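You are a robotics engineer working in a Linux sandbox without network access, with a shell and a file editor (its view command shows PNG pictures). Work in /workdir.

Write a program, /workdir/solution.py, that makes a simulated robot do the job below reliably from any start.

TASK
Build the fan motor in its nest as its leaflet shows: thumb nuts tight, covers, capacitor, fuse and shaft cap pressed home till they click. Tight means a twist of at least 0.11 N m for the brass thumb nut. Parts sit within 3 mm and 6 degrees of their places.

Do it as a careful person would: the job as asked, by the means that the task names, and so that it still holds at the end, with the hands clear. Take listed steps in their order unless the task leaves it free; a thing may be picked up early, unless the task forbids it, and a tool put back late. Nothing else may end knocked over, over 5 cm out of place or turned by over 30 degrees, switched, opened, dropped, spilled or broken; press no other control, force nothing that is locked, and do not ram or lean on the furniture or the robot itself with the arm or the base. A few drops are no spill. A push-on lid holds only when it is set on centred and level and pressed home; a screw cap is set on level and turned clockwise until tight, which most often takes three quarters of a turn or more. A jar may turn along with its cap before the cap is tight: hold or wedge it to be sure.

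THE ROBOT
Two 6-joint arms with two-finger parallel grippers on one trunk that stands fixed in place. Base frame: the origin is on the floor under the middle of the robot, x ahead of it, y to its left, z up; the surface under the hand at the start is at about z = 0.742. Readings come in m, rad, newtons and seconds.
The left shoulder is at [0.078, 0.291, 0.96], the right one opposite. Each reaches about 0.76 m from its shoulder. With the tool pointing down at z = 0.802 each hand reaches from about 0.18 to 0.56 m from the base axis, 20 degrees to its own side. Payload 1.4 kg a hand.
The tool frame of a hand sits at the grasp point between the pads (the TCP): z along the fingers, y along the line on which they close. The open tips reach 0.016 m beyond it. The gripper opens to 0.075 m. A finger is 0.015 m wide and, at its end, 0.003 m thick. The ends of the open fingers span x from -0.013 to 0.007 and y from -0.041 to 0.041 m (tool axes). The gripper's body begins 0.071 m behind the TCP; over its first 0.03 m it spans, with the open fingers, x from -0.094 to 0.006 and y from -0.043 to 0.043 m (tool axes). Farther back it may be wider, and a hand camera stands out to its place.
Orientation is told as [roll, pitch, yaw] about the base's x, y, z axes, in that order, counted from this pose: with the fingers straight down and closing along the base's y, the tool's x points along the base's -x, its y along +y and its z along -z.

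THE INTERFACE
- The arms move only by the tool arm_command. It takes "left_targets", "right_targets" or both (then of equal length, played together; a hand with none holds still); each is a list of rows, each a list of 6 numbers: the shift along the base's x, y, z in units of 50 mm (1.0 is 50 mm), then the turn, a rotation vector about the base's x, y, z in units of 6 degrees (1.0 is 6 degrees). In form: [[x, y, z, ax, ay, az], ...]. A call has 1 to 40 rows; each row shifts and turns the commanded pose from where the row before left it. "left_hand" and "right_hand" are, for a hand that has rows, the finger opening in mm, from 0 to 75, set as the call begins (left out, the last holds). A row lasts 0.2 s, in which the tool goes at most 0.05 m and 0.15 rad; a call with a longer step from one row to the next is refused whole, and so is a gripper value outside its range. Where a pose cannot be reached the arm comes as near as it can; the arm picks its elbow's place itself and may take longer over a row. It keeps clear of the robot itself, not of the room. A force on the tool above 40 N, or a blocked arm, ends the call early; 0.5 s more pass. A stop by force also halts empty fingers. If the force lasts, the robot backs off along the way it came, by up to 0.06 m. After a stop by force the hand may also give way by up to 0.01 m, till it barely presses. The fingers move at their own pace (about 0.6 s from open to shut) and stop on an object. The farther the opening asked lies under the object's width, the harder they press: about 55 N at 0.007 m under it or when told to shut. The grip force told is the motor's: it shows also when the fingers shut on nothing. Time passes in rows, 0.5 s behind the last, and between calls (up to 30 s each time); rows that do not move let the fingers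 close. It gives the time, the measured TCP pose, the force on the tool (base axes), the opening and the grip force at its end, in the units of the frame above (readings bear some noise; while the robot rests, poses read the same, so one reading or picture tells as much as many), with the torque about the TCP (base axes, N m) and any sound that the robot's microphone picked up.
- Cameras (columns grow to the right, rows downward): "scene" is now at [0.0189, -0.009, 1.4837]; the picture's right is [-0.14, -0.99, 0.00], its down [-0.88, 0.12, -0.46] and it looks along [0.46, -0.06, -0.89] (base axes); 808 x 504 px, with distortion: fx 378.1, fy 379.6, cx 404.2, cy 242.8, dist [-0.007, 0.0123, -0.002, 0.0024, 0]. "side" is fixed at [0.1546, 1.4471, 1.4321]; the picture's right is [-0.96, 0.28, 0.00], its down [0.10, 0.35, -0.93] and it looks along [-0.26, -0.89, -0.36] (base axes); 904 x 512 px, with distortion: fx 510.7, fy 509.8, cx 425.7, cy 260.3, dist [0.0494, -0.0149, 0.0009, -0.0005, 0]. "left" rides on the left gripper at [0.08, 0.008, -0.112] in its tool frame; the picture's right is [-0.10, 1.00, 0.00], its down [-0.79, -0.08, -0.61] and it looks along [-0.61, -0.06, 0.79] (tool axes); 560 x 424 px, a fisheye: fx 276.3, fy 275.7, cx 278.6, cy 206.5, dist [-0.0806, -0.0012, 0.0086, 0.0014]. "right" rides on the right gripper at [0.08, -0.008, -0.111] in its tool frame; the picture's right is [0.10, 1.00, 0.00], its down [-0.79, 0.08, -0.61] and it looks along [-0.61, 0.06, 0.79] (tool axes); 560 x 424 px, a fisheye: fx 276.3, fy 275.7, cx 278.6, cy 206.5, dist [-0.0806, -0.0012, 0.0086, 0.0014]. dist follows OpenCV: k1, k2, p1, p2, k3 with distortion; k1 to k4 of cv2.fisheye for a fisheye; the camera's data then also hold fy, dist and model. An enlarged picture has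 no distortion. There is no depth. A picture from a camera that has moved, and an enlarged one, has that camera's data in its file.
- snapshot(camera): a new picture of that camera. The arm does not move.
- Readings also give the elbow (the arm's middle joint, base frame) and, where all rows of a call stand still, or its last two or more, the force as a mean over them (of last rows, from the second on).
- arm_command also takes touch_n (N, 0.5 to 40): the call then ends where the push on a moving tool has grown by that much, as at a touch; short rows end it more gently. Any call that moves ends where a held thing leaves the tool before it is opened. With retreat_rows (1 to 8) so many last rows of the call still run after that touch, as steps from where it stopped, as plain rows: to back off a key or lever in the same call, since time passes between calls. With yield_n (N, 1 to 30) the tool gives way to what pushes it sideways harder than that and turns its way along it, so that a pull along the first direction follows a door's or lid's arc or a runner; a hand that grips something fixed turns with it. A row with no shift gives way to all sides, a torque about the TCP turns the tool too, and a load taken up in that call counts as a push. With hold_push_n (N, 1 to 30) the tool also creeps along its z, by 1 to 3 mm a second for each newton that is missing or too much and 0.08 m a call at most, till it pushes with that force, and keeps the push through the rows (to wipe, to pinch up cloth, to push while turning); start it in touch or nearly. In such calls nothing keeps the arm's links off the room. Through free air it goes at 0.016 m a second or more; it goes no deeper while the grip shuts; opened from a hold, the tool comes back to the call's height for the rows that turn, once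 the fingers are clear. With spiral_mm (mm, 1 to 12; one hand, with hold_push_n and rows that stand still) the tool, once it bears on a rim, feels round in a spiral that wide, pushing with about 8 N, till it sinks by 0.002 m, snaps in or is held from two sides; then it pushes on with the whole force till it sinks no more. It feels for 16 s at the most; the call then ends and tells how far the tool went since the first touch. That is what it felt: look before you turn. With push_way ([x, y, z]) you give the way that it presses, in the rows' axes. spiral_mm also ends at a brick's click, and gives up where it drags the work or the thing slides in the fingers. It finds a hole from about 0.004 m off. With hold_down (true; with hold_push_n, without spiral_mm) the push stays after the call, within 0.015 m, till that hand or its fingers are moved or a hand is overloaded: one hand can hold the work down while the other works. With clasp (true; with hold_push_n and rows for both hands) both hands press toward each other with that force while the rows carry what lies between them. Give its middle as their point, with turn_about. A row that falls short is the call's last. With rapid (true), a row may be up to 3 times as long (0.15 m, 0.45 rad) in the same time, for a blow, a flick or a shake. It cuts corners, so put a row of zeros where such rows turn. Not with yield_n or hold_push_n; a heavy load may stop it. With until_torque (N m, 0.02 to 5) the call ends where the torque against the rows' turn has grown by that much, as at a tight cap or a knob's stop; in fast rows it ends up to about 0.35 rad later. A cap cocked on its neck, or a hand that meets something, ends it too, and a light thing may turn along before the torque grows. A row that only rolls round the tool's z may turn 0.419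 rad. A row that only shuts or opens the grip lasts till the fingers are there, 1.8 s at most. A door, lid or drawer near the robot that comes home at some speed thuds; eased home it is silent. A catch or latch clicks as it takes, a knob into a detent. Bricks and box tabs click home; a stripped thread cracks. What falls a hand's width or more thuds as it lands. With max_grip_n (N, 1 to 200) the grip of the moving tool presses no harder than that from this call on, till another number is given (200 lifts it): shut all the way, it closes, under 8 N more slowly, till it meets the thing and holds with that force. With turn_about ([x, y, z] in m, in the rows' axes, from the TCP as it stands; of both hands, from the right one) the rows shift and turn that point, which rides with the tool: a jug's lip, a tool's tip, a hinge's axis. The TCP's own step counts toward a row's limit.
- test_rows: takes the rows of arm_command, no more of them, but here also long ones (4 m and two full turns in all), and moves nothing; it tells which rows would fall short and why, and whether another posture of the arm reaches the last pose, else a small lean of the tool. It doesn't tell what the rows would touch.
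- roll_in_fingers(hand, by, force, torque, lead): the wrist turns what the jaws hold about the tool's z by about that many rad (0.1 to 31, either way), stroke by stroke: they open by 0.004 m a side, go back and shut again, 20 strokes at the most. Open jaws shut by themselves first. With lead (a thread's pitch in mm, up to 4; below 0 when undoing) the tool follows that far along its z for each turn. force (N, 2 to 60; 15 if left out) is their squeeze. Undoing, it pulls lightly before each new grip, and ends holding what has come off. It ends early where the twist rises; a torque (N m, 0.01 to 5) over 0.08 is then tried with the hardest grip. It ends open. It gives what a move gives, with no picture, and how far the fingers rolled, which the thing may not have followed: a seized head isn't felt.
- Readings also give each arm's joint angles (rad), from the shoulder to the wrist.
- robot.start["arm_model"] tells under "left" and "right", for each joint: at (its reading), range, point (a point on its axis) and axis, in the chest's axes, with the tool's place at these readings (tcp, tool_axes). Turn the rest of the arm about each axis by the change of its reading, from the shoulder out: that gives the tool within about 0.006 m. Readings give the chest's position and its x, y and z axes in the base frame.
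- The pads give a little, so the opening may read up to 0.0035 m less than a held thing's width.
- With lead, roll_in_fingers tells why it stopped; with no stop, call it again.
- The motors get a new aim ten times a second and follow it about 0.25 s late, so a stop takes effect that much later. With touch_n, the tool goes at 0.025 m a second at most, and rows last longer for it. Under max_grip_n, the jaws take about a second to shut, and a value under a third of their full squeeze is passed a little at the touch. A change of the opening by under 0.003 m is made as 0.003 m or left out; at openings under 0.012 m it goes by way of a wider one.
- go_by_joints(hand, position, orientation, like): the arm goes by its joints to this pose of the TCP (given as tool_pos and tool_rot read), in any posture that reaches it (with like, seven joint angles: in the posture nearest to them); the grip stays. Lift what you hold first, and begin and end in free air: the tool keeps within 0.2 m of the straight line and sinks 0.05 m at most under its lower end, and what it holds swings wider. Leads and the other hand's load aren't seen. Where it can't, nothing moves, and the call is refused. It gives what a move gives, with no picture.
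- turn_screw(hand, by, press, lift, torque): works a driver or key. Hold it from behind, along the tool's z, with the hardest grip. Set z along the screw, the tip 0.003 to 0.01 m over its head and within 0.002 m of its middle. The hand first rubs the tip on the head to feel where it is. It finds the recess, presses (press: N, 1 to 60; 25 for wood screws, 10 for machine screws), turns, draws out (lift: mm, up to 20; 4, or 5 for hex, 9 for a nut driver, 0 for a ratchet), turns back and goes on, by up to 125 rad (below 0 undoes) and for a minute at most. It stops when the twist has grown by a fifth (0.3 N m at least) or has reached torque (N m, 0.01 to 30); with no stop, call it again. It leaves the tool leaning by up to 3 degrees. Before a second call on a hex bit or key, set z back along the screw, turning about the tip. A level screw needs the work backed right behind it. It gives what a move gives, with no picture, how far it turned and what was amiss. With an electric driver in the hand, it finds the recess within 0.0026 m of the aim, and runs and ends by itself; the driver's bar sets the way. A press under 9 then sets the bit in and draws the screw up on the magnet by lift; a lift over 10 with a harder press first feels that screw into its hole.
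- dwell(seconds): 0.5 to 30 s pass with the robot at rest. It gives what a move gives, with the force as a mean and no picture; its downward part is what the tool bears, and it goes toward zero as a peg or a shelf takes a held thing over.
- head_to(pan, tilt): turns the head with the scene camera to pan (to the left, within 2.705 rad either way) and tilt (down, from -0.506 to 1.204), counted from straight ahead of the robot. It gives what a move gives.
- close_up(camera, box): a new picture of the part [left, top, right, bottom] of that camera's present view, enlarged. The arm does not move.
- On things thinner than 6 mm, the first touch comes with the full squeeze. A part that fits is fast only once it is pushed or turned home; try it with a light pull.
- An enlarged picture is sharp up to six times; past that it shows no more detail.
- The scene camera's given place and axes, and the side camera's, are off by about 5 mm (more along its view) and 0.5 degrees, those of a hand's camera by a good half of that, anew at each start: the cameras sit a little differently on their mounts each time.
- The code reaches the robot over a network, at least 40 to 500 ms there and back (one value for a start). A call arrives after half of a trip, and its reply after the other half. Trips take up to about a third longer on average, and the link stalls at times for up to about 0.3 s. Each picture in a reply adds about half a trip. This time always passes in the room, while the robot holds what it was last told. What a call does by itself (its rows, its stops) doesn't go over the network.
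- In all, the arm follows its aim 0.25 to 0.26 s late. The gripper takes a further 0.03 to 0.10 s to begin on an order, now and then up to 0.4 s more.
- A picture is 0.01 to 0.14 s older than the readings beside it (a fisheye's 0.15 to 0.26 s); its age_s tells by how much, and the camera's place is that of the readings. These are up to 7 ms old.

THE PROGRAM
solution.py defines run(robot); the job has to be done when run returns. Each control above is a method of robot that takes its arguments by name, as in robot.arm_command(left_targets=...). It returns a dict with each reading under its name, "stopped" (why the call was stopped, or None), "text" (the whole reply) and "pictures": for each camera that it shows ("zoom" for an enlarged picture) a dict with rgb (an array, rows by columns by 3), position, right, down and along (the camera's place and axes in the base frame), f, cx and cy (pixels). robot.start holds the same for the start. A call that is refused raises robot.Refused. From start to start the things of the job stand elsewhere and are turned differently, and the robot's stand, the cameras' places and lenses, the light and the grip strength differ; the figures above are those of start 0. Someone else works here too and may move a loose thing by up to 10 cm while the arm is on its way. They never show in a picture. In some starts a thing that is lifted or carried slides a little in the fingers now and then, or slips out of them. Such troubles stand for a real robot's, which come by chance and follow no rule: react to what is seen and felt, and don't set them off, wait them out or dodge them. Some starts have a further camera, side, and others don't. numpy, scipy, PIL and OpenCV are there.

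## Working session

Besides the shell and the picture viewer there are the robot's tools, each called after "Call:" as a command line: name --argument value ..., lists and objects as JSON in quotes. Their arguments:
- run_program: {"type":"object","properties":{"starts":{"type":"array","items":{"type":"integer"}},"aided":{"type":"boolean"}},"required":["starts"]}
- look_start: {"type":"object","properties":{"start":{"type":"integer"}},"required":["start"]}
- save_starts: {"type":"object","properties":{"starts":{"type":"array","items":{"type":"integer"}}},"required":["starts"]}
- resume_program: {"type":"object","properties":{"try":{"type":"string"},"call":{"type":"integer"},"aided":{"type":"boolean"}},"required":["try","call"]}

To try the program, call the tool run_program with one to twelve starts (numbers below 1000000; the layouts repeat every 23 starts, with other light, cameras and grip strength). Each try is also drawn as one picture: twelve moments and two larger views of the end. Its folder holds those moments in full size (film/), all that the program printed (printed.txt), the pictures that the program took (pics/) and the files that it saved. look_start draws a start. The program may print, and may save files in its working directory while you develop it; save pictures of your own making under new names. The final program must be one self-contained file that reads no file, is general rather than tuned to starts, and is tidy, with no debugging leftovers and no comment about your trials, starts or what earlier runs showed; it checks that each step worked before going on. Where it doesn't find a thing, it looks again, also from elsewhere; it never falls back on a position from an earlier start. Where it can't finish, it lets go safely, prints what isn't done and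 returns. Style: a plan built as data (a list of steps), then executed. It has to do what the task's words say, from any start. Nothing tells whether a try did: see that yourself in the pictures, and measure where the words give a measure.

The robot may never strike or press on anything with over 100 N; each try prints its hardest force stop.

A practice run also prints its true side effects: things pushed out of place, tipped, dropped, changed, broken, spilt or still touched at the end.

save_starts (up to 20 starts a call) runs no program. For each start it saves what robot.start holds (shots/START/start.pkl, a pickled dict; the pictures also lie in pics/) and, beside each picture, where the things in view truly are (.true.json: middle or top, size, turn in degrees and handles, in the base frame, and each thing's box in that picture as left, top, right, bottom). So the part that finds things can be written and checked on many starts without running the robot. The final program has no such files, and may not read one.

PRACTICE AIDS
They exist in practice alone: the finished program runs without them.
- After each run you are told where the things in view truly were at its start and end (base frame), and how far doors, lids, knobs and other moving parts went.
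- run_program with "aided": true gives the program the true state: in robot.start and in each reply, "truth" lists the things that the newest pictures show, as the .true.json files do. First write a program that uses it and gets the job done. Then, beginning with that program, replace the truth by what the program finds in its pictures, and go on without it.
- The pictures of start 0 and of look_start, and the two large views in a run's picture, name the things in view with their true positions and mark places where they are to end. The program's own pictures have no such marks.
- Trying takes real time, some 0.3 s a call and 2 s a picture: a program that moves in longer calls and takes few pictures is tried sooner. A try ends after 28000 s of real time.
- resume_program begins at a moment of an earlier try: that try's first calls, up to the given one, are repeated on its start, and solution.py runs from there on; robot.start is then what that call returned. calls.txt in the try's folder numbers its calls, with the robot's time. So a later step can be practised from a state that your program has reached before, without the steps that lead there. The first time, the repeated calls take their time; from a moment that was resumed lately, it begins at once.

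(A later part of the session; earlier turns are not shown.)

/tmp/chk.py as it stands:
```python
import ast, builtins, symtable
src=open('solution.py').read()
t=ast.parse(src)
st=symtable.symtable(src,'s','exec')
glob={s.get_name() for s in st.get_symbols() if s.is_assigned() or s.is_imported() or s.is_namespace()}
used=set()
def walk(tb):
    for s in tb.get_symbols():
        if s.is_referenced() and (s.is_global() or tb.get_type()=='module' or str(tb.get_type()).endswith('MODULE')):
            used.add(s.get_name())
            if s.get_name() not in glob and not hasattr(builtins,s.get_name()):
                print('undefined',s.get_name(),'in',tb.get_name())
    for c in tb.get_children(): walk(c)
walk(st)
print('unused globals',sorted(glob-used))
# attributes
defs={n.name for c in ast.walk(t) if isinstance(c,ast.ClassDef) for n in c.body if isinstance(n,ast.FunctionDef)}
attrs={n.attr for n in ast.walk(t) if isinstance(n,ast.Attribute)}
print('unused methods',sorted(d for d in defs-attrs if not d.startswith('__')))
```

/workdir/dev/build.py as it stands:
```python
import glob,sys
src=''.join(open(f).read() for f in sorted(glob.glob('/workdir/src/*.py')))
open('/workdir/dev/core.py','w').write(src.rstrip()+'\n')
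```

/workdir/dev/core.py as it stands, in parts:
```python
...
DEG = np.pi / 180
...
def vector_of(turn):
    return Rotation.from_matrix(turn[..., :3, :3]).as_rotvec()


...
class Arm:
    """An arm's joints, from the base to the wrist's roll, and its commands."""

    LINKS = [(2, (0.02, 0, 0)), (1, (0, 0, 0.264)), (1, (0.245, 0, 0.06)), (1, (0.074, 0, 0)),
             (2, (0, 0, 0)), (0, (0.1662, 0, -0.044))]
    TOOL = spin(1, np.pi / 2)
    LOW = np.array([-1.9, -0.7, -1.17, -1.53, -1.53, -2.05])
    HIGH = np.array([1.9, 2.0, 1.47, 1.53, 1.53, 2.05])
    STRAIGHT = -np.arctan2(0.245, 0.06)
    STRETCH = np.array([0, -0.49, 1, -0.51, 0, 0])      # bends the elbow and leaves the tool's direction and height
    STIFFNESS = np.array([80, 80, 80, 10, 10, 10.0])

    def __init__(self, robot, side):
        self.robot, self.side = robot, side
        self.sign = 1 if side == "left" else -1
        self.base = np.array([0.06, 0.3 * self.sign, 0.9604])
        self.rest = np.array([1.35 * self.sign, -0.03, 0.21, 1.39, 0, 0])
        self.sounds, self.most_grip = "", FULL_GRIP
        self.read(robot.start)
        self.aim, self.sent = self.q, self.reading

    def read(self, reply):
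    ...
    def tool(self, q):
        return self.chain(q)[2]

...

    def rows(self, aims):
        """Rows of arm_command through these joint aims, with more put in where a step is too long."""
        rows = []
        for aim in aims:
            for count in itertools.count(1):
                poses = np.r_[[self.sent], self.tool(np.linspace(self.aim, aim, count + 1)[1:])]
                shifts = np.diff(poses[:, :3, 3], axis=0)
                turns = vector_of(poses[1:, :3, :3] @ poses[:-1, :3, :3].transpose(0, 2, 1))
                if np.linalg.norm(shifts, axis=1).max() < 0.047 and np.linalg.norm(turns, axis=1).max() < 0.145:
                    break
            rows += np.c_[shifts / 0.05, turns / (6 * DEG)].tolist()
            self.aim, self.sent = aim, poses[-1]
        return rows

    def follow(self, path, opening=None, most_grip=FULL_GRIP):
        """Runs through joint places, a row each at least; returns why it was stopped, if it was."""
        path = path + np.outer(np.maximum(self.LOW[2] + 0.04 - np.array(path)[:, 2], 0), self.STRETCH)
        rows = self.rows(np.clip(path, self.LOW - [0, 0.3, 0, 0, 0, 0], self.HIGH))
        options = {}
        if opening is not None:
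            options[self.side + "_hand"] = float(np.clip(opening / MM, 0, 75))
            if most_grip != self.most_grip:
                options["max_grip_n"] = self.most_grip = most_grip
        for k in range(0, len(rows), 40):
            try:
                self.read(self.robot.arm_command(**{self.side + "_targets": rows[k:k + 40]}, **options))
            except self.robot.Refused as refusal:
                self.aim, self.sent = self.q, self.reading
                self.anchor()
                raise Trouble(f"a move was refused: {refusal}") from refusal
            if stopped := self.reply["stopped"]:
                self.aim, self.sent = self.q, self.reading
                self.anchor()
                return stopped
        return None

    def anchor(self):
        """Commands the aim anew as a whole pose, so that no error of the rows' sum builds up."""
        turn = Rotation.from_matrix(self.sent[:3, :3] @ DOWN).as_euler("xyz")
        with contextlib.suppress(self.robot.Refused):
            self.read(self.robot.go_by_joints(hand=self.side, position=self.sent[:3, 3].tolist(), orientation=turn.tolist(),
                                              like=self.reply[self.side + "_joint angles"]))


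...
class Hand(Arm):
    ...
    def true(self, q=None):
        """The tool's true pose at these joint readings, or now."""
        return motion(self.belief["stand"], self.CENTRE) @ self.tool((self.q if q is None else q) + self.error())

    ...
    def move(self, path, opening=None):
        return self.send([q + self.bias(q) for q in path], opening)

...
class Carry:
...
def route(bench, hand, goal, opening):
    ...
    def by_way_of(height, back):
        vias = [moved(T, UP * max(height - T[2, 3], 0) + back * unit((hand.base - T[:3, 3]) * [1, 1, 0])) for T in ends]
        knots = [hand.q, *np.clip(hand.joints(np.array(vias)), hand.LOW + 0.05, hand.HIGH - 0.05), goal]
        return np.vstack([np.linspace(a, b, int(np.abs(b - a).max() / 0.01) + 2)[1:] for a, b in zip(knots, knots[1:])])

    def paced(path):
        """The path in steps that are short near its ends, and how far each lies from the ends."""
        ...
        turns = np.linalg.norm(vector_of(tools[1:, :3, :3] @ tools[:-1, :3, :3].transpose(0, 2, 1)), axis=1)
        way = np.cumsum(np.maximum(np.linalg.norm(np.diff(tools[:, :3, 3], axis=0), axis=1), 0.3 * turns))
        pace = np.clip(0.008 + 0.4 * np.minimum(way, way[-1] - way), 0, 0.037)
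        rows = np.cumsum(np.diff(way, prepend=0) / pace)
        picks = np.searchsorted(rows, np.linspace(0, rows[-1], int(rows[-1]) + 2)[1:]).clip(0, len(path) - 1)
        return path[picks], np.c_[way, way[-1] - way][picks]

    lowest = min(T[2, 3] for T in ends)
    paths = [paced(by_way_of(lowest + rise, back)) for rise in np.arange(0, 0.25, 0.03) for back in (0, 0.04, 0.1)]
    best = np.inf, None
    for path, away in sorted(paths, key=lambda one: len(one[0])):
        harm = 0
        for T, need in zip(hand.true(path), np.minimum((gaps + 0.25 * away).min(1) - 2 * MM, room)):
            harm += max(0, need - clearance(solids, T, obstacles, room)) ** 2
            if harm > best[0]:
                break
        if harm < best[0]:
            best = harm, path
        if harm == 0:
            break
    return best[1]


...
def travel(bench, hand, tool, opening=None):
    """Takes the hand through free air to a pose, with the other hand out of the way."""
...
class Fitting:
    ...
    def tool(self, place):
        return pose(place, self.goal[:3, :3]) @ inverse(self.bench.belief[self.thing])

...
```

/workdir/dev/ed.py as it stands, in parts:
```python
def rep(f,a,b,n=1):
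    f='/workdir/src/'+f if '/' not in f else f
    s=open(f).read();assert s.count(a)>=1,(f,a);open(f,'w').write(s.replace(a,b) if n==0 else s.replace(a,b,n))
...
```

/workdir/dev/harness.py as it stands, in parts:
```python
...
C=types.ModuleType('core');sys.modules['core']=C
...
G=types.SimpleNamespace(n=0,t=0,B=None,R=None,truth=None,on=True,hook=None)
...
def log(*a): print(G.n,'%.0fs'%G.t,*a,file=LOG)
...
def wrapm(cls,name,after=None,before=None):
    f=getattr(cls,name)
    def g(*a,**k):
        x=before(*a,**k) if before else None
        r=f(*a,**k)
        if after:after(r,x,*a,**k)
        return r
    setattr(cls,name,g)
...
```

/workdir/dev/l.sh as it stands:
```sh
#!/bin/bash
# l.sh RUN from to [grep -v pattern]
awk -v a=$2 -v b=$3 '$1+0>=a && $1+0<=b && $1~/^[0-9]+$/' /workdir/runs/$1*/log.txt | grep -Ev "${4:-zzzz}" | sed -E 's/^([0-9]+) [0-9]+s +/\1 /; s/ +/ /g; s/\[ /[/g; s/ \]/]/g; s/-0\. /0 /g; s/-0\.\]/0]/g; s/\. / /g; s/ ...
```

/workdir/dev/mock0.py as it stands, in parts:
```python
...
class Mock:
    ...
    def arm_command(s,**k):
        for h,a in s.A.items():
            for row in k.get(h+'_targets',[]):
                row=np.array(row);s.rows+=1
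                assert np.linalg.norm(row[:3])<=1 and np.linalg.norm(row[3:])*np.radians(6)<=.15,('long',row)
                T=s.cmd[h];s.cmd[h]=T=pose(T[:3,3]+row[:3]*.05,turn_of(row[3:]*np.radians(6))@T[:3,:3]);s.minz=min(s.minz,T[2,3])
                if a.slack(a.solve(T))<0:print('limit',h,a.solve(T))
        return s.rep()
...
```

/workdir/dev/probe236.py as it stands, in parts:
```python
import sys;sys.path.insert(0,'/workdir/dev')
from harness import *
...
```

```bash
cd /workdir; bash dev/l.sh 065 58 112 'marks' | tail -120
```

```text
58 aim [-0.57, 0.35, 1.16, -0.79, -0.38, 0.29] q [-0.57, 0.34, 1.16, -0.78, -0.38, 0.29] J [0.57, 0.34, 0.0, 2.73, -0.78, 1.19, -0.29] miss [1.9 -0.3 
58 l descend.glide 4 tcp [324.7 88 774.3] F [-1.1 0.1 0.2] w36.0 g0 
59 aim [-0.58, 0.44, 1.15, -0.88, -0.37, 0.27] q [-0.57, 0.42, 1.16, -0.86, -0.37, 0.28] J [0.57, 0.42, 0.0, 2.73, -0.86, 1.2, -0.28] miss [-2.7 2.7 0
59 l descend.glide 5 tcp [323.8 87.7 760.5] F [-0.9 0.9 1.1] w36.0 g0 
60 aim [-0.58, 0.44, 1.15, -0.88, -0.37, 0.27] q [-0.58, 0.43, 1.16, -0.87, -0.37, 0.28] J [0.57, 0.42, 0.0, 2.73, -0.87, 1.2, -0.28] miss [-1.8 2 0.7
60 l take.grip 2 tcp [324.8 86.9 760.5] F [-0.1 1 0.9] w21.0 g52 
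61 aim [-0.58, 0.22, 1.14, -0.66, -0.37, 0.28] q [-0.58, 0.22, 1.15, -0.65, -0.36, 0.28] J [0.57, 0.22, 0.0, 2.72, -0.64, 1.2, -0.28] miss [-2.1 2.1 -
61 l take.settle 20 at [-45.9 -110.4 41.2] tilt [-55 15.9] yaw 172.8 F [0.1 -0.1 -0.1] w21.0 g52 
62 see fuse ok sup 0.60 n265 d [-0.6 1.7 0.6] [0 -0.2 1] at [-46.8 -109.7 41.7] tilt [-55.3 14.9] yaw 165.4
65 aim [0.28, 0.42, 1.11, 0.21, -0.67, -1.27] q [0.28, 0.43, 1.11, 0.2, -0.67, -1.27] J [-0.28, 0.42, 0.0, 2.68, 0.2, 0.9, 1.27] miss [-0.8 0.7 -1.4]
65 l travel.settle 54 at [-200.4 -75 20.1] tilt [0.5 0.1] yaw -44.9 F [0.9 -0.3 0.1] w21.0 g52 
66 see fuse ok sup 0.45 n249 d [0.1 -0.6 -2] [-0.3 -1.1 -0.1] at [-199.8 -75.1 18.7] tilt [-0.4 -0.4] yaw -45.0
66 see fuse ok sup 0.41 n274 d [-0.3 2.3 1.9] [10.4 -0.9 0.4] at [-201.3 -73.6 22.2] tilt [2 -4.2] yaw -44.7
67 aim [0.28, 0.56, 1.1, 0.08, -0.66, -1.27] q [0.28, 0.56, 1.1, 0.09, -0.68, -1.26] J [-0.28, 0.56, 0.0, 2.67, 0.09, 0.89, 1.26] miss [-0.9 -2.6 3.7]
67 l set_aside.rub 23 at [-200.2 -76.3 2] tilt [1.6 -3.2] yaw -44.7 F [0.4 0.7 1.1] w21.0 g52 
68 aim [0.28, 0.55, 1.1, 0.09, -0.68, -1.26] q [0.28, 0.56, 1.1, 0.09, -0.68, -1.26] J [-0.28, 0.55, 0.0, 2.67, 0.1, 0.89, 1.26] miss [-1.4 0 -0.4]
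68 l set_aside.let_go 2 tcp [250.3 209.3 765.4] F [0.4 0.3 0.1] w21.0 g51 
69 aim [0.28, 0.55, 1.1, 0.09, -0.68, -1.26] q [0.28, 0.56, 1.1, 0.09, -0.68, -1.27] J [-0.28, 0.56, 0.0, 2.67, 0.1, 0.89, 1.26] miss [-1.4 0.2 -0.5]
69 l let_go.grip 2 tcp [250.3 209.4 765.3] F [0.1 -0.5 -0.9] w36.0 g0 
70 aim [0.28, 0.35, 1.1, 0.29, -0.68, -1.27] q [0.28, 0.35, 1.11, 0.28, -0.68, -1.27] J [-0.28, 0.35, 0.0, 2.68, 0.29, 0.89, 1.27] miss [-3.6 -0.7 -1.
70 l withdraw.glide 10 tcp [248.7 208.6 800.9] F [-0.4 -0.7 -0.6] w36.0 g0 
70 PLAN fuse left pitch 28>28 final True cost 3.2 open 36 goal at [-66 0 13] tilt [0 0] yaw 0.0
73 aim [-0.22, -0.1, 1.14, 0.35, -0.48, 1.27] q [-0.22, -0.1, 1.15, 0.35, -0.48, 1.27] J [0.22, -0.1, 0.0, 2.72, 0.35, 1.09, -1.27] miss [-1.5 0.1 -0.
73 l travel.settle 53 tcp [249.7 222.7 799.4] F [0.6 -1 0.7] w36.0 g0 
74 see fuse ok sup 0.69 n170 d [2.1 -2.9 0] [-0.5 0.1 -0.5] at [-197.9 -77.2 0] tilt [-0.1 0.2] yaw -45.4
75 aim [-0.22, -0.08, 1.13, 0.35, -0.49, 1.27] q [-0.22, -0.09, 1.13, 0.35, -0.49, 1.28] J [0.22, -0.09, 0.0, 2.7, 0.35, 1.08, -1.28] miss [-0.7 0.6 -
75 l approach.settle 16 tcp [252.3 222 799.9] F [-1.4 0.1 1] w36.0 g0 
76 see fuse NO sup 0.09 n174 d [5.1 -1.6 3] [-0.2 -0.8 0] at [-197.9 -77.2 0] tilt [-0.1 0.2] yaw -45.4
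76 see fuse NO sup 0.17 n169 d [4.4 -23.5 2.1] [-0.2 -0.3 -3.1] at [-197.9 -77.2 0] tilt [-0.1 0.2] yaw -45.4
76 PRINT Trouble: the fuse is not where it was
77 aim [1.35, -0.03, 0.21, 1.39, -0.0, -0.0] q [1.34, -0.04, 0.21, 1.39, -0.01, 0.01] J [-1.34, -0.04, 0.0, 1.78, 1.39, 1.56, -0.0] miss [1.8 -1.4 -0.
77 l clear_hands.park 29 tcp [120.8 502.9 1001.3] F [0.5 0 -0.3] w36.0 g0 
81 SURVEY lost []
81 PLAN fuse None
81 PLAN fuse None
81 PLAN fuse None
81 PLAN fuse None
81 PLAN fuse None
81 PRINT Trouble: no grasp brings the fuse to its place
85 SURVEY lost []
```

```bash
cd /workdir; cat > solution.py <<'E'
import sys;sys.path.insert(0,'/workdir/dev')
from core import *
def run(robot):
    print(repr(robot.start.get('stopped')));print(robot.start['text'][:1300])
    print([k for k in robot.start if not k.startswith(('left','right'))])
    a=Arm(robot,'left');print(np.round(a.q,2))
    r=robot.arm_command(left_targets=[[0]*6]*2);print([l for l in r['text'].splitlines() if not l.startswith(('right','chest','head'))])
E
grep -h "TEXT" runs/0[3-6]*/log.txt | sed -E 's/^[0-9]+ [0-9]+s //; s/[0-9.]+/N/g' | cut -c1-230 | sort | uniq -c | sort -rn | head -20
```

```text
    454 TEXT stops so far: N, the hardest at N N
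    331 TEXT heard: snap
     47 TEXT taken
     14 TEXT the right forearm leant on something, up to N N
     12 TEXT heard: thud
      5 TEXT the left forearm leant on something, up to N N
      1 TEXT heard: thud, thud, thud
      1 TEXT heard: thud, thud
      1 TEXT heard: pop
```

Call:
resume_program --try "063_start236" --call 78

```text
start 236: the program ran to its end; ended at 275 s after 1 calls; force stops 0; side effects: none; picture: runs/066_start236/film.png
truly, at the start (base frame, m): stator middle [0.352, 0.282, 0.763], turned -47.0 degrees; rotor middle [0.648, 0.073, 0.764], turned -134.0 degrees; front motor shield middle [0.563, -0.113, 0.756], turned 144.0 degrees; bronze bush middle [0.281, 0.112, 0.752], turned 156.0 degrees; felt ring middle [0.314, 0.181, 0.75], turned 121.0 degrees; red spacer middle [0.304, 0.029, 0.748], turned 77.0 degrees; bronze bush middle [0.245, 0.089, 0.752], turned 72.0 degrees; felt ring middle [0.333, -0.052, 0.75], turned 29.0 degrees; red spacer middle [0.543, 0.015, 0.748], turned 14.0 degrees; brass thumb nut middle [0.249, 0.151, 0.749], turned -76.0 degrees; brass thumb nut middle [0.489, -0.227, 0.749], turned 14.0 degrees; brass thumb nut middle [0.593, 0.133, 0.749], turned -39.0 degrees; brass thumb nut middle [0.456, -0.164, 0.749], turned 147.0 degrees; black bearing cover middle [0.411, -0.109, 0.754], turned 120.0 degrees; blue bearing cover middle [0.485, -0.04, 0.754], turned 151.0 degrees; black capacitor middle [0.391, -0.013, 0.751], turned 23.0 degrees
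truly, at the end (base frame, m): stator middle [0.38, 0.324, 0.763], turned -47.0 degrees; rotor middle [0.648, 0.073, 0.764], turned -134.0 degrees; front motor shield middle [0.563, -0.113, 0.756], turned 144.0 degrees; bronze bush middle [0.281, 0.112, 0.752], turned 156.0 degrees; felt ring middle [0.314, 0.181, 0.75], turned 121.0 degrees; red spacer middle [0.304, 0.029, 0.748], turned 77.0 degrees; bronze bush middle [0.245, 0.089, 0.752], turned 72.0 degrees; felt ring middle [0.333, -0.052, 0.75], turned 29.0 degrees; red spacer middle [0.543, 0.015, 0.748], turned 14.0 degrees; brass thumb nut middle [0.249, 0.151, 0.749], turned -76.0 degrees; brass thumb nut middle [0.489, -0.227, 0.749], turned 14.0 degrees; brass thumb nut middle [0.593, 0.133, 0.749], turned -39.0 degrees; brass thumb nut middle [0.456, -0.164, 0.749], turned 147.0 degrees; black bearing cover middle [0.411, -0.109, 0.754], turned 120.0 degrees; blue bearing cover middle [0.485, -0.04, 0.754], turned 151.0 degrees; black capacitor middle [0.391, -0.013, 0.751], turned 23.0 degrees
None
time_s: 273.5
left_tool_pos: [0.2008, 0.214, 0.9401]
left_tool_rot: [-0.587, -0.021, -0.007]
left_ft_force: [0.9, 0.4, -0.1]
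left_torque: [0.0, -0.02, 0.01]
left_gripper_width: 0.036
left_grasp_force: 0.1
left_joint angles: [-0.031, -0.318, 0.0, 2.358, 1.107, 0.984, -0.045]
left_elbow: [-0.0031, 0.2981, 1.211]
left hand out of reach, approached as far as the arm can: row 20 (row 20: the arm would meet the robot's body; short by 0.001 m and 0.087 rad)
right_tool_pos: [0.1095, -0.5152, 1.0]
right_tool_rot: [0.005, -0.009, -1.34]
right_ft_force: [-0.3, -0.1, 0.0]
right_torque: [0.04, -0.02, 0.02]
right_gripper_width: 0.036
right_grasp_force: 0.1
right_joint angles: [-1.347, -0.035, 0.0, 1.778, 1.388, 1.566, -0.007]
right_elbow: [0.062, -0.3109, 1.2242]
left joints allow a turn about the tool's z of: [0.0, -1.92]
chest position: [-0.0, -0.0, 0.96]
chest axes: [[1.0, 0.0, 0.0], [0.0, 1.0, 0.0], [0.0, 0.0, 1.0]]
head pan, tilt: [0.171, 1.063]
['stopped', 'text', 'time_s', 'chest position', 'chest axes', 'head pan, tilt', 'pictures', 'arm_model']
[ 0.03 -0.32  0.79  1.1  -0.59  0.05]
['time_s: 274.5', 'left_tool_pos: [0.2008, 0.2141, 0.9402]', 'left_tool_rot: [-0.587, -0.021, -0.007]', 'left_ft_force: [0.3, -0.4, -0.6]', 'left_mean force: [0.51, 0.3, -0.29]', 'left_torque: [-0.04, -0.02, 0.03]', 'left_gripper_width: 0.036', 'left_grasp_force: 0.1', 'left_joint angles: [-0.031, -0.318, 0.0, 2.358, 1.107, 0.984, -0.045]', 'left_elbow: [-0.0031, 0.2981, 1.211]', "left joints allow a turn about the tool's z of: [0.0, -1.92]"]
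```

```bash
cd /workdir; cat > solution.py <<'E'
import sys,time;sys.path.insert(0,'/workdir/dev')
from core import *
def odd(r): return [l[:260] for l in r['text'].splitlines() if not l.startswith(('right','chest','head','left_','left joints'))]
def steps(a,path):
    P=np.r_[[a.sent],a.tool(np.array(path))]
    return np.c_[np.diff(P[:,:3,3],axis=0)/.05,vector_of(P[1:,:3,:3]@P[:-1,:3,:3].transpose(0,2,1))/(6*DEG)].tolist()
def run(robot):
    a=Arm(robot,'left');a.anchor();print('anchor',odd(a.reply))
    goal=np.array([-0.22,-0.1,1.14,0.35,-0.48,1.27])
    for name,g in (('goal',goal),('rest',a.rest),('roll',a.q+[0,0,0,0,0,1.2])):
        t=time.time();r=robot.test_rows(left_targets=steps(a,np.linspace(a.q,g,21)[1:]));print(name,'%.1fs'%(time.time()-t),list(r)[:6],r['text'][:420])
    def go(name,g,n=20):
        t=a.reply['time_s'];rows=a.rows(np.linspace(a.q,g,n+1)[1:])[:40];a.read(robot.arm_command(left_targets=rows))
        print(name,len(rows),'rows %.1fs'%(a.reply['time_s']-t),np.round(a.q,2),odd(a.reply));a.aim,a.sent=a.q,a.reading;a.anchor()
    go('rest',a.rest)
    go('roll limit',a.rest+[0,0,0,0,0,2.9],30)
    go('rest',a.rest)
    go('roll edge',a.rest+[0,0,0,0,0,2.05],20)
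    go('rest',a.rest)
    go('pitch limit',a.rest+[0,0,0,.5,0,0],30)
E
```

```text
(no output)
```

Call:
resume_program --try "063_start236" --call 78

```text
start 236: the program ran to its end; ended at 305 s after 16 calls; force stops 0; side effects: none; picture: runs/067_start236/film.png
truly, at the start (base frame, m): stator middle [0.352, 0.282, 0.763], turned -47.0 degrees; rotor middle [0.648, 0.073, 0.764], turned -134.0 degrees; front motor shield middle [0.563, -0.113, 0.756], turned 144.0 degrees; bronze bush middle [0.281, 0.112, 0.752], turned 156.0 degrees; felt ring middle [0.314, 0.181, 0.75], turned 121.0 degrees; red spacer middle [0.304, 0.029, 0.748], turned 77.0 degrees; bronze bush middle [0.245, 0.089, 0.752], turned 72.0 degrees; felt ring middle [0.333, -0.052, 0.75], turned 29.0 degrees; red spacer middle [0.543, 0.015, 0.748], turned 14.0 degrees; brass thumb nut middle [0.249, 0.151, 0.749], turned -76.0 degrees; brass thumb nut middle [0.489, -0.227, 0.749], turned 14.0 degrees; brass thumb nut middle [0.593, 0.133, 0.749], turned -39.0 degrees; brass thumb nut middle [0.456, -0.164, 0.749], turned 147.0 degrees; black bearing cover middle [0.411, -0.109, 0.754], turned 120.0 degrees; blue bearing cover middle [0.485, -0.04, 0.754], turned 151.0 degrees; black capacitor middle [0.391, -0.013, 0.751], turned 23.0 degrees
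truly, at the end (base frame, m): stator middle [0.38, 0.324, 0.763], turned -47.0 degrees; rotor middle [0.648, 0.073, 0.764], turned -134.0 degrees; front motor shield middle [0.563, -0.113, 0.756], turned 144.0 degrees; bronze bush middle [0.281, 0.112, 0.752], turned 156.0 degrees; felt ring middle [0.314, 0.181, 0.75], turned 121.0 degrees; red spacer middle [0.304, 0.029, 0.748], turned 77.0 degrees; bronze bush middle [0.245, 0.089, 0.752], turned 72.0 degrees; felt ring middle [0.333, -0.052, 0.75], turned 29.0 degrees; red spacer middle [0.543, 0.015, 0.748], turned 14.0 degrees; brass thumb nut middle [0.249, 0.151, 0.749], turned -76.0 degrees; brass thumb nut middle [0.489, -0.227, 0.749], turned 14.0 degrees; brass thumb nut middle [0.593, 0.133, 0.749], turned -39.0 degrees; brass thumb nut middle [0.456, -0.164, 0.749], turned 147.0 degrees; black bearing cover middle [0.411, -0.109, 0.754], turned 120.0 degrees; blue bearing cover middle [0.485, -0.04, 0.754], turned 151.0 degrees; black capacitor middle [0.391, -0.013, 0.751], turned 23.0 degrees
anchor ['time_s: 273.5', "left hand out of reach, approached as far as the arm can: row 20 (row 20: the arm would meet the robot's body; short by 0.001 m and 0.087 rad)"]
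goal 0.3s ['stopped', 'text', 'left hand would fall short', 'pictures'] left hand would fall short: row 1, 2, 3, 4, 5, 6, 7, 8, 9, 10, 11, 12, 13, 14, 15, 16, 17, 18, 19, 20 (row 1: the arm would meet the robot's body; short by 0.009 m and 0.07 rad; another posture of the arm reaches the last pose)
rest 0.1s ['stopped', 'text', 'every row is in reach', 'pictures'] every row is in reach
roll 0.2s ['stopped', 'text', 'left hand would fall short', 'pictures'] left hand would fall short: row 1, 2, 3, 4, 5, 6, 7, 8, 9 (row 1: the arm would meet the robot's body; short by 0.003 m and 0.052 rad; another posture of the arm reaches the last pose)
rest 20 rows 5.1s [ 1.34 -0.03  0.21  1.38 -0.    0.01] ['time_s: 278.6']
roll limit 30 rows 5.0s [ 1.34 -0.03  0.21  1.39  0.    2.05] ['time_s: 284.4', 'left hand out of reach, approached as far as the arm can: row 22 (row 22: joint 6 at its end (1 is at the shoulder); short by 0.003 m and 0.07 rad)']
rest 20 rows 4.7s [ 1.35 -0.03  0.21  1.39 -0.    0.01] ['time_s: 289.9']
roll edge 20 rows 4.7s [ 1.35 -0.03  0.21  1.39  0.    2.04] ['time_s: 295.4']
rest 20 rows 4.6s [ 1.35 -0.03  0.21  1.39 -0.    0.  ] ['time_s: 300.8']
pitch limit 30 rows 2.6s [ 1.35 -0.03  0.22  1.52  0.    0.  ] ['time_s: 304.2', 'left hand out of reach, approached as far as the arm can: row 10 (row 10: joint 4 at its end (1 is at the shoulder); short by 0.005 m and 0.017 rad)']
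```

```bash
cd /workdir; grep -n "\.move(\|\.send(\|\.push(\|\.follow(\|route(" dev/core.py | cut -c1-190; cat dev/ed.py; sed -n 1,36p dev/core.py
```

```text
1158:        stopped = self.follow(aims, opening, most_grip)
1167:        if "force" in (stopped := self.send(aims) or ""):
1171:        return self.send([q + self.bias(q) for q in path], opening)
1183:        if stopped := self.move([*path, *(path[-1] + np.outer(shake, swing))], opening):
1215:        return self.move([q + self.forcing(q, -UP * force, point) for force in forces])
1237:        self.send([self.aim] * (2 if most == FULL_GRIP else 7), opening, most)
1888:def route(bench, hand, goal, opening):
1941:        path = route(bench, hand, hand.joints(tool), None)
1942:        hand.move(path[:next((k + 2 for k, T in enumerate(hand.true(path)) if free_to_open(bench, hand, T, opening)), None)])
1943:    hand.settle(route(bench, hand, hand.joints(tool), opening), opening)
1948:        hand.move(route(bench, hand, hand.rest, None))
2059:    hand.send([hand.q + hand.bias(hand.q)] * 2)
2436:            force = 0 if hand.push(aim, point, np.linspace(force, force + 4, 4)[1:]) else force + 4
2439:        hand.push(aim, point, np.linspace(force, 0, 4))
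2497:                if hand.move(leg, opening) or abs(hand.width - max(opening, 17.3 * MM)) > 2 * MM:
2550:            hand.move([hand.rest])
def rep(f,a,b,n=1):
    f='/workdir/src/'+f if '/' not in f else f
    s=open(f).read();assert s.count(a)>=1,(f,a);open(f,'w').write(s.replace(a,b) if n==0 else s.replace(a,b,n))
def between(f,a,b,new):
    f='/workdir/src/'+f if '/' not in f else f
    s=open(f).read();i=s.index(a);j=s.index(b,i) if b else len(s);open(f,'w').write(s[:i]+new+s[j:])
"""Builds the fan motor in its nest, step by step as the leaflet shows.

Every thing is a small set of solids whose edges are fitted to enlarged pictures. The head camera
maps the table, the hand cameras guide each grasp and each fit, and every fit also corrects a model
of the arm's own errors. Parts are set by position, pressed by force, and checked by eye.
"""
import contextlib
import functools
import itertools
from dataclasses import dataclass, replace

import cv2
import numpy as np
from scipy.spatial import ConvexHull, cKDTree
from scipy.spatial.transform import Rotation

MM = 1e-3
DEG = np.pi / 180
UP = np.array([0.0, 0.0, 1.0])
DOWN = np.diag([-1.0, 1, -1])
TABLE_Z = 0.742


class Trouble(Exception):
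    """A step did not work out."""


@contextlib.contextmanager
def tolerated():
    """Reports a trouble and goes on."""
    try:
        yield
    except Trouble as trouble:
        print("Trouble:", trouble)
```

```bash
cd /workdir/dev; python - <<'E'
from ed import *
rep('45_arm.py','''    def rows(self, aims):
        """Rows of arm_command through these joint aims, with more put in where a step is too long."""
        rows = []
        for aim in aims:
            for count in itertools.count(1):
                poses = np.r_[[self.sent], self.tool(np.linspace(self.aim, aim, count + 1)[1:])]
                shifts = np.diff(poses[:, :3, 3], axis=0)
                turns = vector_of(poses[1:, :3, :3] @ poses[:-1, :3, :3].transpose(0, 2, 1))
                if np.linalg.norm(shifts, axis=1).max() < 0.047 and np.linalg.norm(turns, axis=1).max() < 0.145:
                    break
            rows += np.c_[shifts / 0.05, turns / (6 * DEG)].tolist()
            self.aim, self.sent = aim, poses[-1]
        return rows
''','''    def steps(self, path):
        """The shifts and turns that lead the commanded pose through some joint places."""
        poses = np.r_[[self.sent], self.tool(path)]
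        return np.c_[np.diff(poses[:, :3, 3], axis=0), vector_of(poses[1:, :3, :3] @ poses[:-1, :3, :3].transpose(0, 2, 1))]

    def rows(self, aims):
        """Rows of arm_command through these joint aims, with more put in where a step is too long."""
        rows = []
        for aim in aims:
            for count in itertools.count(1):
                steps = self.steps(np.linspace(self.aim, aim, count + 1)[1:])
                if np.linalg.norm(steps[:, :3], axis=1).max() < 0.047 and np.linalg.norm(steps[:, 3:], axis=1).max() < 0.145:
                    break
            rows += (steps / self.ROW_UNITS).tolist()
            self.aim, self.sent = aim, self.tool(aim)
        return rows

    def meets_body(self, path):
        """Whether the robot would break off a way through these joint places to keep clear of itself."""
        rows = self.steps(path[np.linspace(0, len(path) - 1, min(len(path), 40)).round().astype(int)]) / self.ROW_UNITS
        with contextlib.suppress(self.robot.Refused):
            return "would meet" in self.robot.test_rows(**{self.side + "_targets": rows.tolist()})["text"]
        return False
''')
rep('45_arm.py','''    STIFFNESS = np.array([80, 80, 80, 10, 10, 10.0])
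''','''    STIFFNESS = np.array([80, 80, 80, 10, 10, 10.0])
    ROW_UNITS = np.repeat([0.05, 6 * DEG], 3)
''')
rep('45_arm.py','''            if stopped := self.reply["stopped"]:
                self.aim, self.sent = self.q, self.reading
                self.anchor()
                return stopped
''','''            if (stopped := self.reply["stopped"]) or "out of reach" in self.reply["text"]:
                if not stopped and np.abs(self.aim - self.q).max() > 0.08:
                    stopped = "the arm fell short of its way"
                self.aim, self.sent = self.q, self.reading
                self.anchor()
                return stopped
''')
rep('65_travel.py','''    paths = [paced(by_way_of(lowest + rise, back)) for rise in np.arange(0, 0.25, 0.03) for back in (0, 0.04, 0.1)]
''','''    backs = (0, 0.04, 0.1) if max(T[0, 3] for T in ends) > 0.36 else (0, 0.04, 0.1, -0.05, -0.1)
    paths = [paced(by_way_of(lowest + rise, back)) for rise in np.arange(0, 0.25, 0.03) for back in backs]
''')
rep('65_travel.py','''        if harm < best[0]:
            best = harm, path
''','''        if harm < best[0] and hand.meets_body(path):
            harm += 0.01 ** 2
        if harm < best[0]:
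            best = harm, path
''')
E
cd ..; python dev/build.py; sed -n 2440,2452p dev/core.py; cat > solution.py <<'E'
import sys;sys.path.insert(0,'/workdir/dev')
from harness import *
wrapm(C.Arm,'meets_body',lambda r,x,h,p:log('   meets',r,len(p)))
def fix(B):
    for h in B.hands:
        h.read(G.R.start);h.aim,h.sent=h.q,h.reading;h.anchor()
    h=B.hands[0];goal=np.array([-0.22,-0.1,1.14,0.35,-0.48,1.27])
    print('straight:',h.move(np.linspace(h.q,goal,21)[1:]),np.round(h.q,2).tolist())
    try:C.travel(B,h,h.true(goal),0.036);print('routed:',np.round(h.q,2).tolist(),(h.reading-h.sent)[:3,3]*1e3)
    except Trouble as e:print('routed fails',e,np.round(h.q,2).tolist())
def run(robot):
    go(robot,[3],state=('065',70),fix=fix,tries=2)
E
```

```text
        bench.orient(hand)
        hand.sounds = ""
        hand.rub(touch, tip, 1.5, 0, hand.line(touch, 3 * MM))
        self.press(moved(touch, -UP * self.proud()), tip, most)
        hand.grip(self.plan.opening)
        hand.glide(moved(touch, UP * 0.02))

    def press(self, tool, point, most):
        """Pushes a point of the tool down ever harder, until there is a click; then eases off."""
        hand, force, aim = self.hand, 0, tool
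        while force < most and not hand.clicked():
            aim = moved(tool, UP * max(0, (carry(hand.true(), point) - carry(tool, point))[2]))
            force = 0 if hand.push(aim, point, np.linspace(force, force + 4, 4)[1:]) else force + 4
```

Call:
resume_program --try "063_start236" --call 78

```text
start 236: the program ran to its end; ended at 373 s after 69 calls; force stops 0; side effects: none; picture: runs/068_start236/film.png
truly, at the start (base frame, m): stator middle [0.352, 0.282, 0.763], turned -47.0 degrees; rotor middle [0.648, 0.073, 0.764], turned -134.0 degrees; front motor shield middle [0.563, -0.113, 0.756], turned 144.0 degrees; bronze bush middle [0.281, 0.112, 0.752], turned 156.0 degrees; felt ring middle [0.314, 0.181, 0.75], turned 121.0 degrees; red spacer middle [0.304, 0.029, 0.748], turned 77.0 degrees; bronze bush middle [0.245, 0.089, 0.752], turned 72.0 degrees; felt ring middle [0.333, -0.052, 0.75], turned 29.0 degrees; red spacer middle [0.543, 0.015, 0.748], turned 14.0 degrees; brass thumb nut middle [0.249, 0.151, 0.749], turned -76.0 degrees; brass thumb nut middle [0.489, -0.227, 0.749], turned 14.0 degrees; brass thumb nut middle [0.593, 0.133, 0.749], turned -39.0 degrees; brass thumb nut middle [0.456, -0.164, 0.749], turned 147.0 degrees; black bearing cover middle [0.411, -0.109, 0.754], turned 120.0 degrees; blue bearing cover middle [0.485, -0.04, 0.754], turned 151.0 degrees; black capacitor middle [0.391, -0.013, 0.751], turned 23.0 degrees
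truly, at the end (base frame, m): stator middle [0.38, 0.324, 0.763], turned -47.0 degrees; rotor middle [0.648, 0.073, 0.764], turned -134.0 degrees; front motor shield middle [0.563, -0.113, 0.756], turned 144.0 degrees; bronze bush middle [0.281, 0.112, 0.752], turned 156.0 degrees; felt ring middle [0.314, 0.181, 0.75], turned 121.0 degrees; red spacer middle [0.304, 0.029, 0.748], turned 77.0 degrees; bronze bush middle [0.245, 0.089, 0.752], turned 72.0 degrees; felt ring middle [0.333, -0.052, 0.75], turned 29.0 degrees; red spacer middle [0.543, 0.015, 0.748], turned 14.0 degrees; brass thumb nut middle [0.249, 0.151, 0.749], turned -76.0 degrees; brass thumb nut middle [0.489, -0.227, 0.749], turned 14.0 degrees; brass thumb nut middle [0.593, 0.133, 0.749], turned -39.0 degrees; brass thumb nut middle [0.456, -0.164, 0.749], turned 147.0 degrees; black bearing cover middle [0.411, -0.109, 0.754], turned 120.0 degrees; blue bearing cover middle [0.485, -0.04, 0.754], turned 151.0 degrees; black capacitor middle [0.391, -0.013, 0.751], turned 23.0 degrees
straight: the arm fell short of its way [0.03, -0.32, 0.79, 1.1, -0.59, 0.05]
routed: [-0.21, -0.11, 1.14, 0.36, -0.49, 1.3] [1.3 1.5 1.3]
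done 139 calls
```

```bash
cd /workdir; bash dev/l.sh 068 0 400 'marks|nudge' | cut -c1-110 | tail -70
```

```text
80 TEXT every row is in reach
80 meets False 20
81 l travel.settle 35 tcp [254.4 223.1 802.6] F [1.1 0.5 0.1] w36.0 g0 
81 ==== STEP 3 set the fuse in
81 PRINT Trouble: a place is out of reach
82 TEXT every row is in reach
82 meets False 28
83 TEXT every row is in reach
83 meets False 29
84 l clear_hands.park 29 tcp [123.5 504.1 1000.1] F [0.1 0.3 -1.2] w36.0 g0 
88 SURVEY lost []
88 PLAN fuse left pitch 28>28 final True cost 3.2 open 36 goal at [-66 0 13] tilt [0 0] yaw -0.0
90 TEXT every row is in reach
90 meets False 28
91 TEXT every row is in reach
91 meets False 29
92 TEXT every row is in reach
92 meets False 30
94 l travel.settle 45 tcp [249.4 222.5 797.9] F [-0.1 -0.5 -0.6] w36.0 g0 
95 see fuse ok sup 0.67 n175 d [1.3 -2.6 0.4] [-0.5 0.2 0.7] at [-198.3 -77.5 0] tilt [0 0.3] yaw -44.3
96 l descend.glide 9 tcp [249 206.9 788.9] F [0.4 0.6 1.4] w36.0 g0 
97 see fuse ok sup 0.74 n253 d [-1.1 -0.4 -0.3] [0.2 0.2 -0.8] at [-198.1 -77.8 0] tilt [0.1 0.2] yaw -44.9
98 l descend.glide 4 tcp [248.5 205.8 780.4] F [0.8 0.5 -0.2] w36.0 g0 
101 l descend.glide 5 tcp [247.4 206 766.2] F [0.1 0.2 1.5] w36.0 g0 
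103 l take.grip 2 tcp [251.2 205.9 768.1] F [0.7 0 0.6] w21.0 g53 
104 l take.settle 20 at [-199.3 -78.3 33.8] tilt [0.2 0.4] yaw -44.9 F [-1.3 -1.1 0.1] w21.0 g52 
105 see fuse ok sup 0.68 n205 d [0.2 0.4 1.1] [0.6 0 0.1] at [-199.3 -78.1 34.7] tilt [0.6 0] yaw -44.8
105 PLAN fuse left pitch 28>29 final True cost 0.5 open 28 goal at [-66 0 13] tilt [0 0] yaw 0.0
107 TEXT every row is in reach
107 meets False 11
108 TEXT every row is in reach
108 meets False 12
109 TEXT every row is in reach
109 meets False 15
110 TEXT every row is in reach
110 meets False 21
111 l travel.settle 36 at [-66 -1.1 28.2] tilt [0.1 0] yaw 0.1 F [-0.2 -0.2 -0.6] w21.0 g52 
112 see nest ok sup 0.89 n372 d [-0.1 -0.4 0.4] [-0.1 -0.1 0] 
113 see fuse ok sup 0.71 n174 d [0 -0.4 -0.2] [2.1 0.9 0.3] at [-66.4 -0.8 27.7] tilt [2.3 -0.8] yaw 0.4
113 see nest ok sup 0.83 n535 d [-0.1 0.2 0.1] [0 0 0] 
114 l line_up.settle 16 at [-66.7 -1.5 24.7] tilt [0.3 0.1] yaw -0.1 F [-0.8 0.8 0.3] w21.0 g52 
115 see nest ok sup 0.89 n382 d [0.3 0.3 0.2] [0 0 0] 
116 see fuse ok sup 0.75 n164 d [-0.1 0.1 0.1] [0.8 0.2 0.2] at [-66.9 -1.8 24.6] tilt [0.9 -0.3] yaw 0.0
116 see nest ok sup 0.77 n532 d [0 0.1 0] [0.1 0.1 0] 
118 l enter.glide 4 at [-65.6 0.3 14.8] tilt [0.1 -0.4] yaw -0.0 F [-0.4 -0.9 1.2] w21.0 g52 
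119 l enter.rub 15 at [-66.8 0.1 14.9] tilt [0.2 -0.3] yaw -0.1 F [1.2 -0.3 0.5] w21.0 g52 
120 see nest ok sup 0.84 n387 d [0.2 0.9 0] [0.1 -0.1 0.3] 
121 see fuse ok sup 0.68 n123 d [-0.5 0.6 0.4] [0.2 -0.4 0] at [-66.6 -0.4 15] tilt [0.1 -0.6] yaw -0.3
121 see nest ok sup 0.73 n472 d [-0.2 0.3 0.1] [0.1 0.2 0.3] 
122 l press.push 3 at [-67.1 -0.2 13.3] tilt [0.3 -0.4] yaw -0.3 F [-0.2 -0.3 1.1] w21.0 g52 
123 l press.push 3 at [-67.8 -0.3 12.4] tilt [0.4 -0.5] yaw -0.2 F [1.7 -0.9 6.3] w21.0 g52 
124 l press.push 3 at [-69.6 -1.5 11.2] tilt [0.8 -0.3] yaw -0.2 F [0.2 -1.4 8.2] w21.0 g52 
125 l press.push 3 at [-70.3 -1.5 10.2] tilt [1.1 -0.2] yaw -0.2 F [1 -2.2 13.1] w21.0 g52 
126 l press.push 3 at [-72.3 -2.8 8.7] tilt [1.4 0] yaw -0.1 F [1 -1.8 15.4] w21.0 g52 
127 TEXT heard: snap
127 l press.push 3 at [-74 -3.4 6.7] tilt [2.1 -0.2] yaw -0.3 F [2.8 -3.4 19.5] w21.0 g52 
128 l press.push 4 at [-66.4 0.2 13.2] tilt [0.5 -0.7] yaw -0.4 F [-0.4 0.2 2.8] w21.0 g52 
129 l release.let_go 2 tcp [392.6 164.9 780] F [-1 0.4 1.7] w21.0 g52 
130 l let_go.grip 2 tcp [392.9 165.3 780.2] F [-0.8 -0.7 -0.1] w36.0 g0 
131 l withdraw.glide 4 tcp [394.4 164.9 789.8] F [1 0.9 -1] w36.0 g0 
132 l withdraw.glide 3 tcp [393.6 165 797.1] F [0.7 -0.1 -1.4] w36.0 g0 
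133 l withdraw.glide 4 tcp [393 164.1 805.9] F [0.1 0.2 -0.6] w36.0 g0 
134 l inspect.settle 16 tcp [393.1 163.9 806.9] F [-0.3 0.8 -0.4] w36.0 g0 
135 see nest ok sup 0.83 n456 d [0.2 0.3 -0.1] [0.1 -0.1 0] 
136 see fuse ok sup 0.76 n182 d [-0.5 0.5 0.4] [-0.4 -0.3 -0.5] at [-66.2 0 13.1] tilt [-0.5 0.1] yaw -0.4
137 TEXT every row is in reach
137 meets False 22
138 TEXT every row is in reach
138 meets False 23
139 l clear_hands.park 23 tcp [120.8 504.3 997.3] F [0 -0.3 -0.3] w36.0 g0 
```

```bash
cd /workdir; sed -n 2447,2458p dev/core.py; sed -n '/^def turn_nut/,/^# ---/p' dev/core.py; cp dev/core.py solution.py; python /tmp/chk.py; diff dev/final_063.py solution.py
```

```text
    def press(self, tool, point, most):
        """Pushes a point of the tool down ever harder, until there is a click; then eases off."""
        hand, force, aim = self.hand, 0, tool
        while force < most and not hand.clicked():
            aim = moved(tool, UP * max(0, (carry(hand.true(), point) - carry(tool, point))[2]))
            force = 0 if hand.push(aim, point, np.linspace(force, force + 4, 4)[1:]) else force + 4
            if not force:
                break
        hand.push(aim, point, np.linspace(force, 0, 4))
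        self.thing.clicked |= hand.clicked()


def turn_nut(hand, start, seat, sweep, angle):
    """Runs a nut down by an angle with a light hold, tightens it with the hardest, and gives the twist that it then bears."""
    def arc(end, step, rise=0):
        turns = np.linspace(0, end, round(end / step) + 1)
        return hand.joints(np.array([motion(np.r_[UP * rise, -UP * turn], seat) @ start for turn in turns]))

    def ready():
        """Brings the open fingers to the stroke's start, from above if they are caught; tells whether they got there."""
        hand.anchor()
        for within in (4, 4, 4.5, 5, 5.5):
            if np.linalg.norm((hand.true() - start)[:3, 3]) < within * MM:
                return True
            if hand.pressed():
                hand.glide(moved(hand.true(), UP * 12 * MM), moved(start, UP * 12 * MM))
            hand.settle(hand.line(start, 6 * MM))
        return False

    def stroke(opening, legs):
        """Turns leg by leg, opens and goes back a little higher; gives the twist after each leg for which the hold was good."""
        twists = []
        if ready():
            for leg in legs:
                if hand.move(leg, opening) or abs(hand.width - max(opening, 17.3 * MM)) > 2 * MM:
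                    break
                twists.append(hand.wrench[5])
            back = raised[np.abs(whole - hand.q).sum(1).argmin()::-1]
            hand.settle([*[hand.aim - hand.bias(hand.aim)] * len(legs[:3]), *back, whole[0]], NUT_OPENING, BRIEF_SHAKE)
        return twists

    def measure():
        """The twist in a short stroke, less that which the arm feels with open fingers."""
        idle, loaded = stroke(NUT_OPENING, steps[::2])[1:], stroke(0, steps)[3:]
        return np.mean(loaded) - np.mean(idle) if idle and loaded else 0

    whole, raised = arc(sweep, STROKE_STEP), arc(sweep, STROKE_STEP, min(sweep * 5, 7) * MM)
    steps = arc(min(sweep, 32 * DEG), 4 * DEG)[:, None]
    for _ in range(int(angle / sweep) + 1):
        if not stroke(LIGHT_HOLD, [whole]):
            break
    for _ in range(3):
        if not TIGHT / 3 < (twist := measure()) < TIGHT:
            break
    return twist


def screw_down(bench, nut, seat):
    """Turns a nut until it is tight, and sees between whiles how far it has gone down; gives the twist that it bears."""
    hand, start, sweep = widest_stroke(bench, nut, seat)
    over, twist = moved(start, UP * 0.024), 0
    travel(bench, hand, over, NUT_OPENING)
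    for _ in range(10):
        bench.orient(hand)
        if not bench.choose(hand, nut, [pose(seat + UP * rise * MM) for rise in (0, 3, 6)], spread((0.7, 0.7, 1.5), 1)):
            raise Trouble("the nut is not on its post")
        height = bench.pose(nut)[2, 3] - seat[2]
        if twist > TIGHT and height < 1.5 * MM:
            return twist
        hand.settle(hand.line(start, 6 * MM))
        twist = turn_nut(hand, start, seat, sweep, 2 * np.pi * (max(height, 0) / THREAD_PITCH + 0.6))
        lifted = moved(hand.true(), UP * (over - hand.true())[2, 3])
        hand.settle([*hand.line(lifted, 6 * MM), *hand.line(over, 0.01, lifted)])
    raise Trouble("the nut does not come tight")


# ---------------------------------------------------------------- the plan
undefined self in top
unused globals ['Wire', 'run', 'side']
unused methods []
950a951
>     ROW_UNITS = np.repeat([0.05, 6 * DEG], 3)
1012a1014,1018
>     def steps(self, path):
>         """The shifts and turns that lead the commanded pose through some joint places."""
>         poses = np.r_[[self.sent], self.tool(path)]
>         return np.c_[np.diff(poses[:, :3, 3], axis=0), vector_of(poses[1:, :3, :3] @ poses[:-1, :3, :3].transpose(0, 2, 1))]
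> 
1018,1021c1024,1025
<                 poses = np.r_[[self.sent], self.tool(np.linspace(self.aim, aim, count + 1)[1:])]
<                 shifts = np.diff(poses[:, :3, 3], axis=0)
<                 turns = vector_of(poses[1:, :3, :3] @ poses[:-1, :3, :3].transpose(0, 2, 1))
<                 if np.linalg.norm(shifts, axis=1).max() < 0.047 and np.linalg.norm(turns, axis=1).max() < 0.145:
---
>                 steps = self.steps(np.linspace(self.aim, aim, count + 1)[1:])
>                 if np.linalg.norm(steps[:, :3], axis=1).max() < 0.047 and np.linalg.norm(steps[:, 3:], axis=1).max() < 0.145:
1023,1024c1027,1028
<             rows += np.c_[shifts / 0.05, turns / (6 * DEG)].tolist()
<             self.aim, self.sent = aim, poses[-1]
---
>             rows += (steps / self.ROW_UNITS).tolist()
>             self.aim, self.sent = aim, self.tool(aim)
1026a1031,1037
>     def meets_body(self, path):
>         """Whether the robot would break off a way through these joint places to keep clear of itself."""
>         rows = self.steps(path[np.linspace(0, len(path) - 1, min(len(path), 40)).round().astype(int)]) / self.ROW_UNITS
>         with contextlib.suppress(self.robot.Refused):
>             return "would meet" in self.robot.test_rows(**{self.side + "_targets": rows.tolist()})["text"]
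>         return False
> 
1043c1054,1056
<             if stopped := self.reply["stopped"]:
---
>             if (stopped := self.reply["stopped"]) or "out of reach" in self.reply["text"]:
>                 if not stopped and np.abs(self.aim - self.q).max() > 0.08:
>                     stopped = "the arm fell short of its way"
1911c1924,1925
<     paths = [paced(by_way_of(lowest + rise, back)) for rise in np.arange(0, 0.25, 0.03) for back in (0, 0.04, 0.1)]
---
>     backs = (0, 0.04, 0.1) if max(T[0, 3] for T in ends) > 0.36 else (0, 0.04, 0.1, -0.05, -0.1)
>     paths = [paced(by_way_of(lowest + rise, back)) for rise in np.arange(0, 0.25, 0.03) for back in backs]
1918a1933,1934
>         if harm < best[0] and hand.meets_body(path):
>             harm += 0.01 ** 2
```

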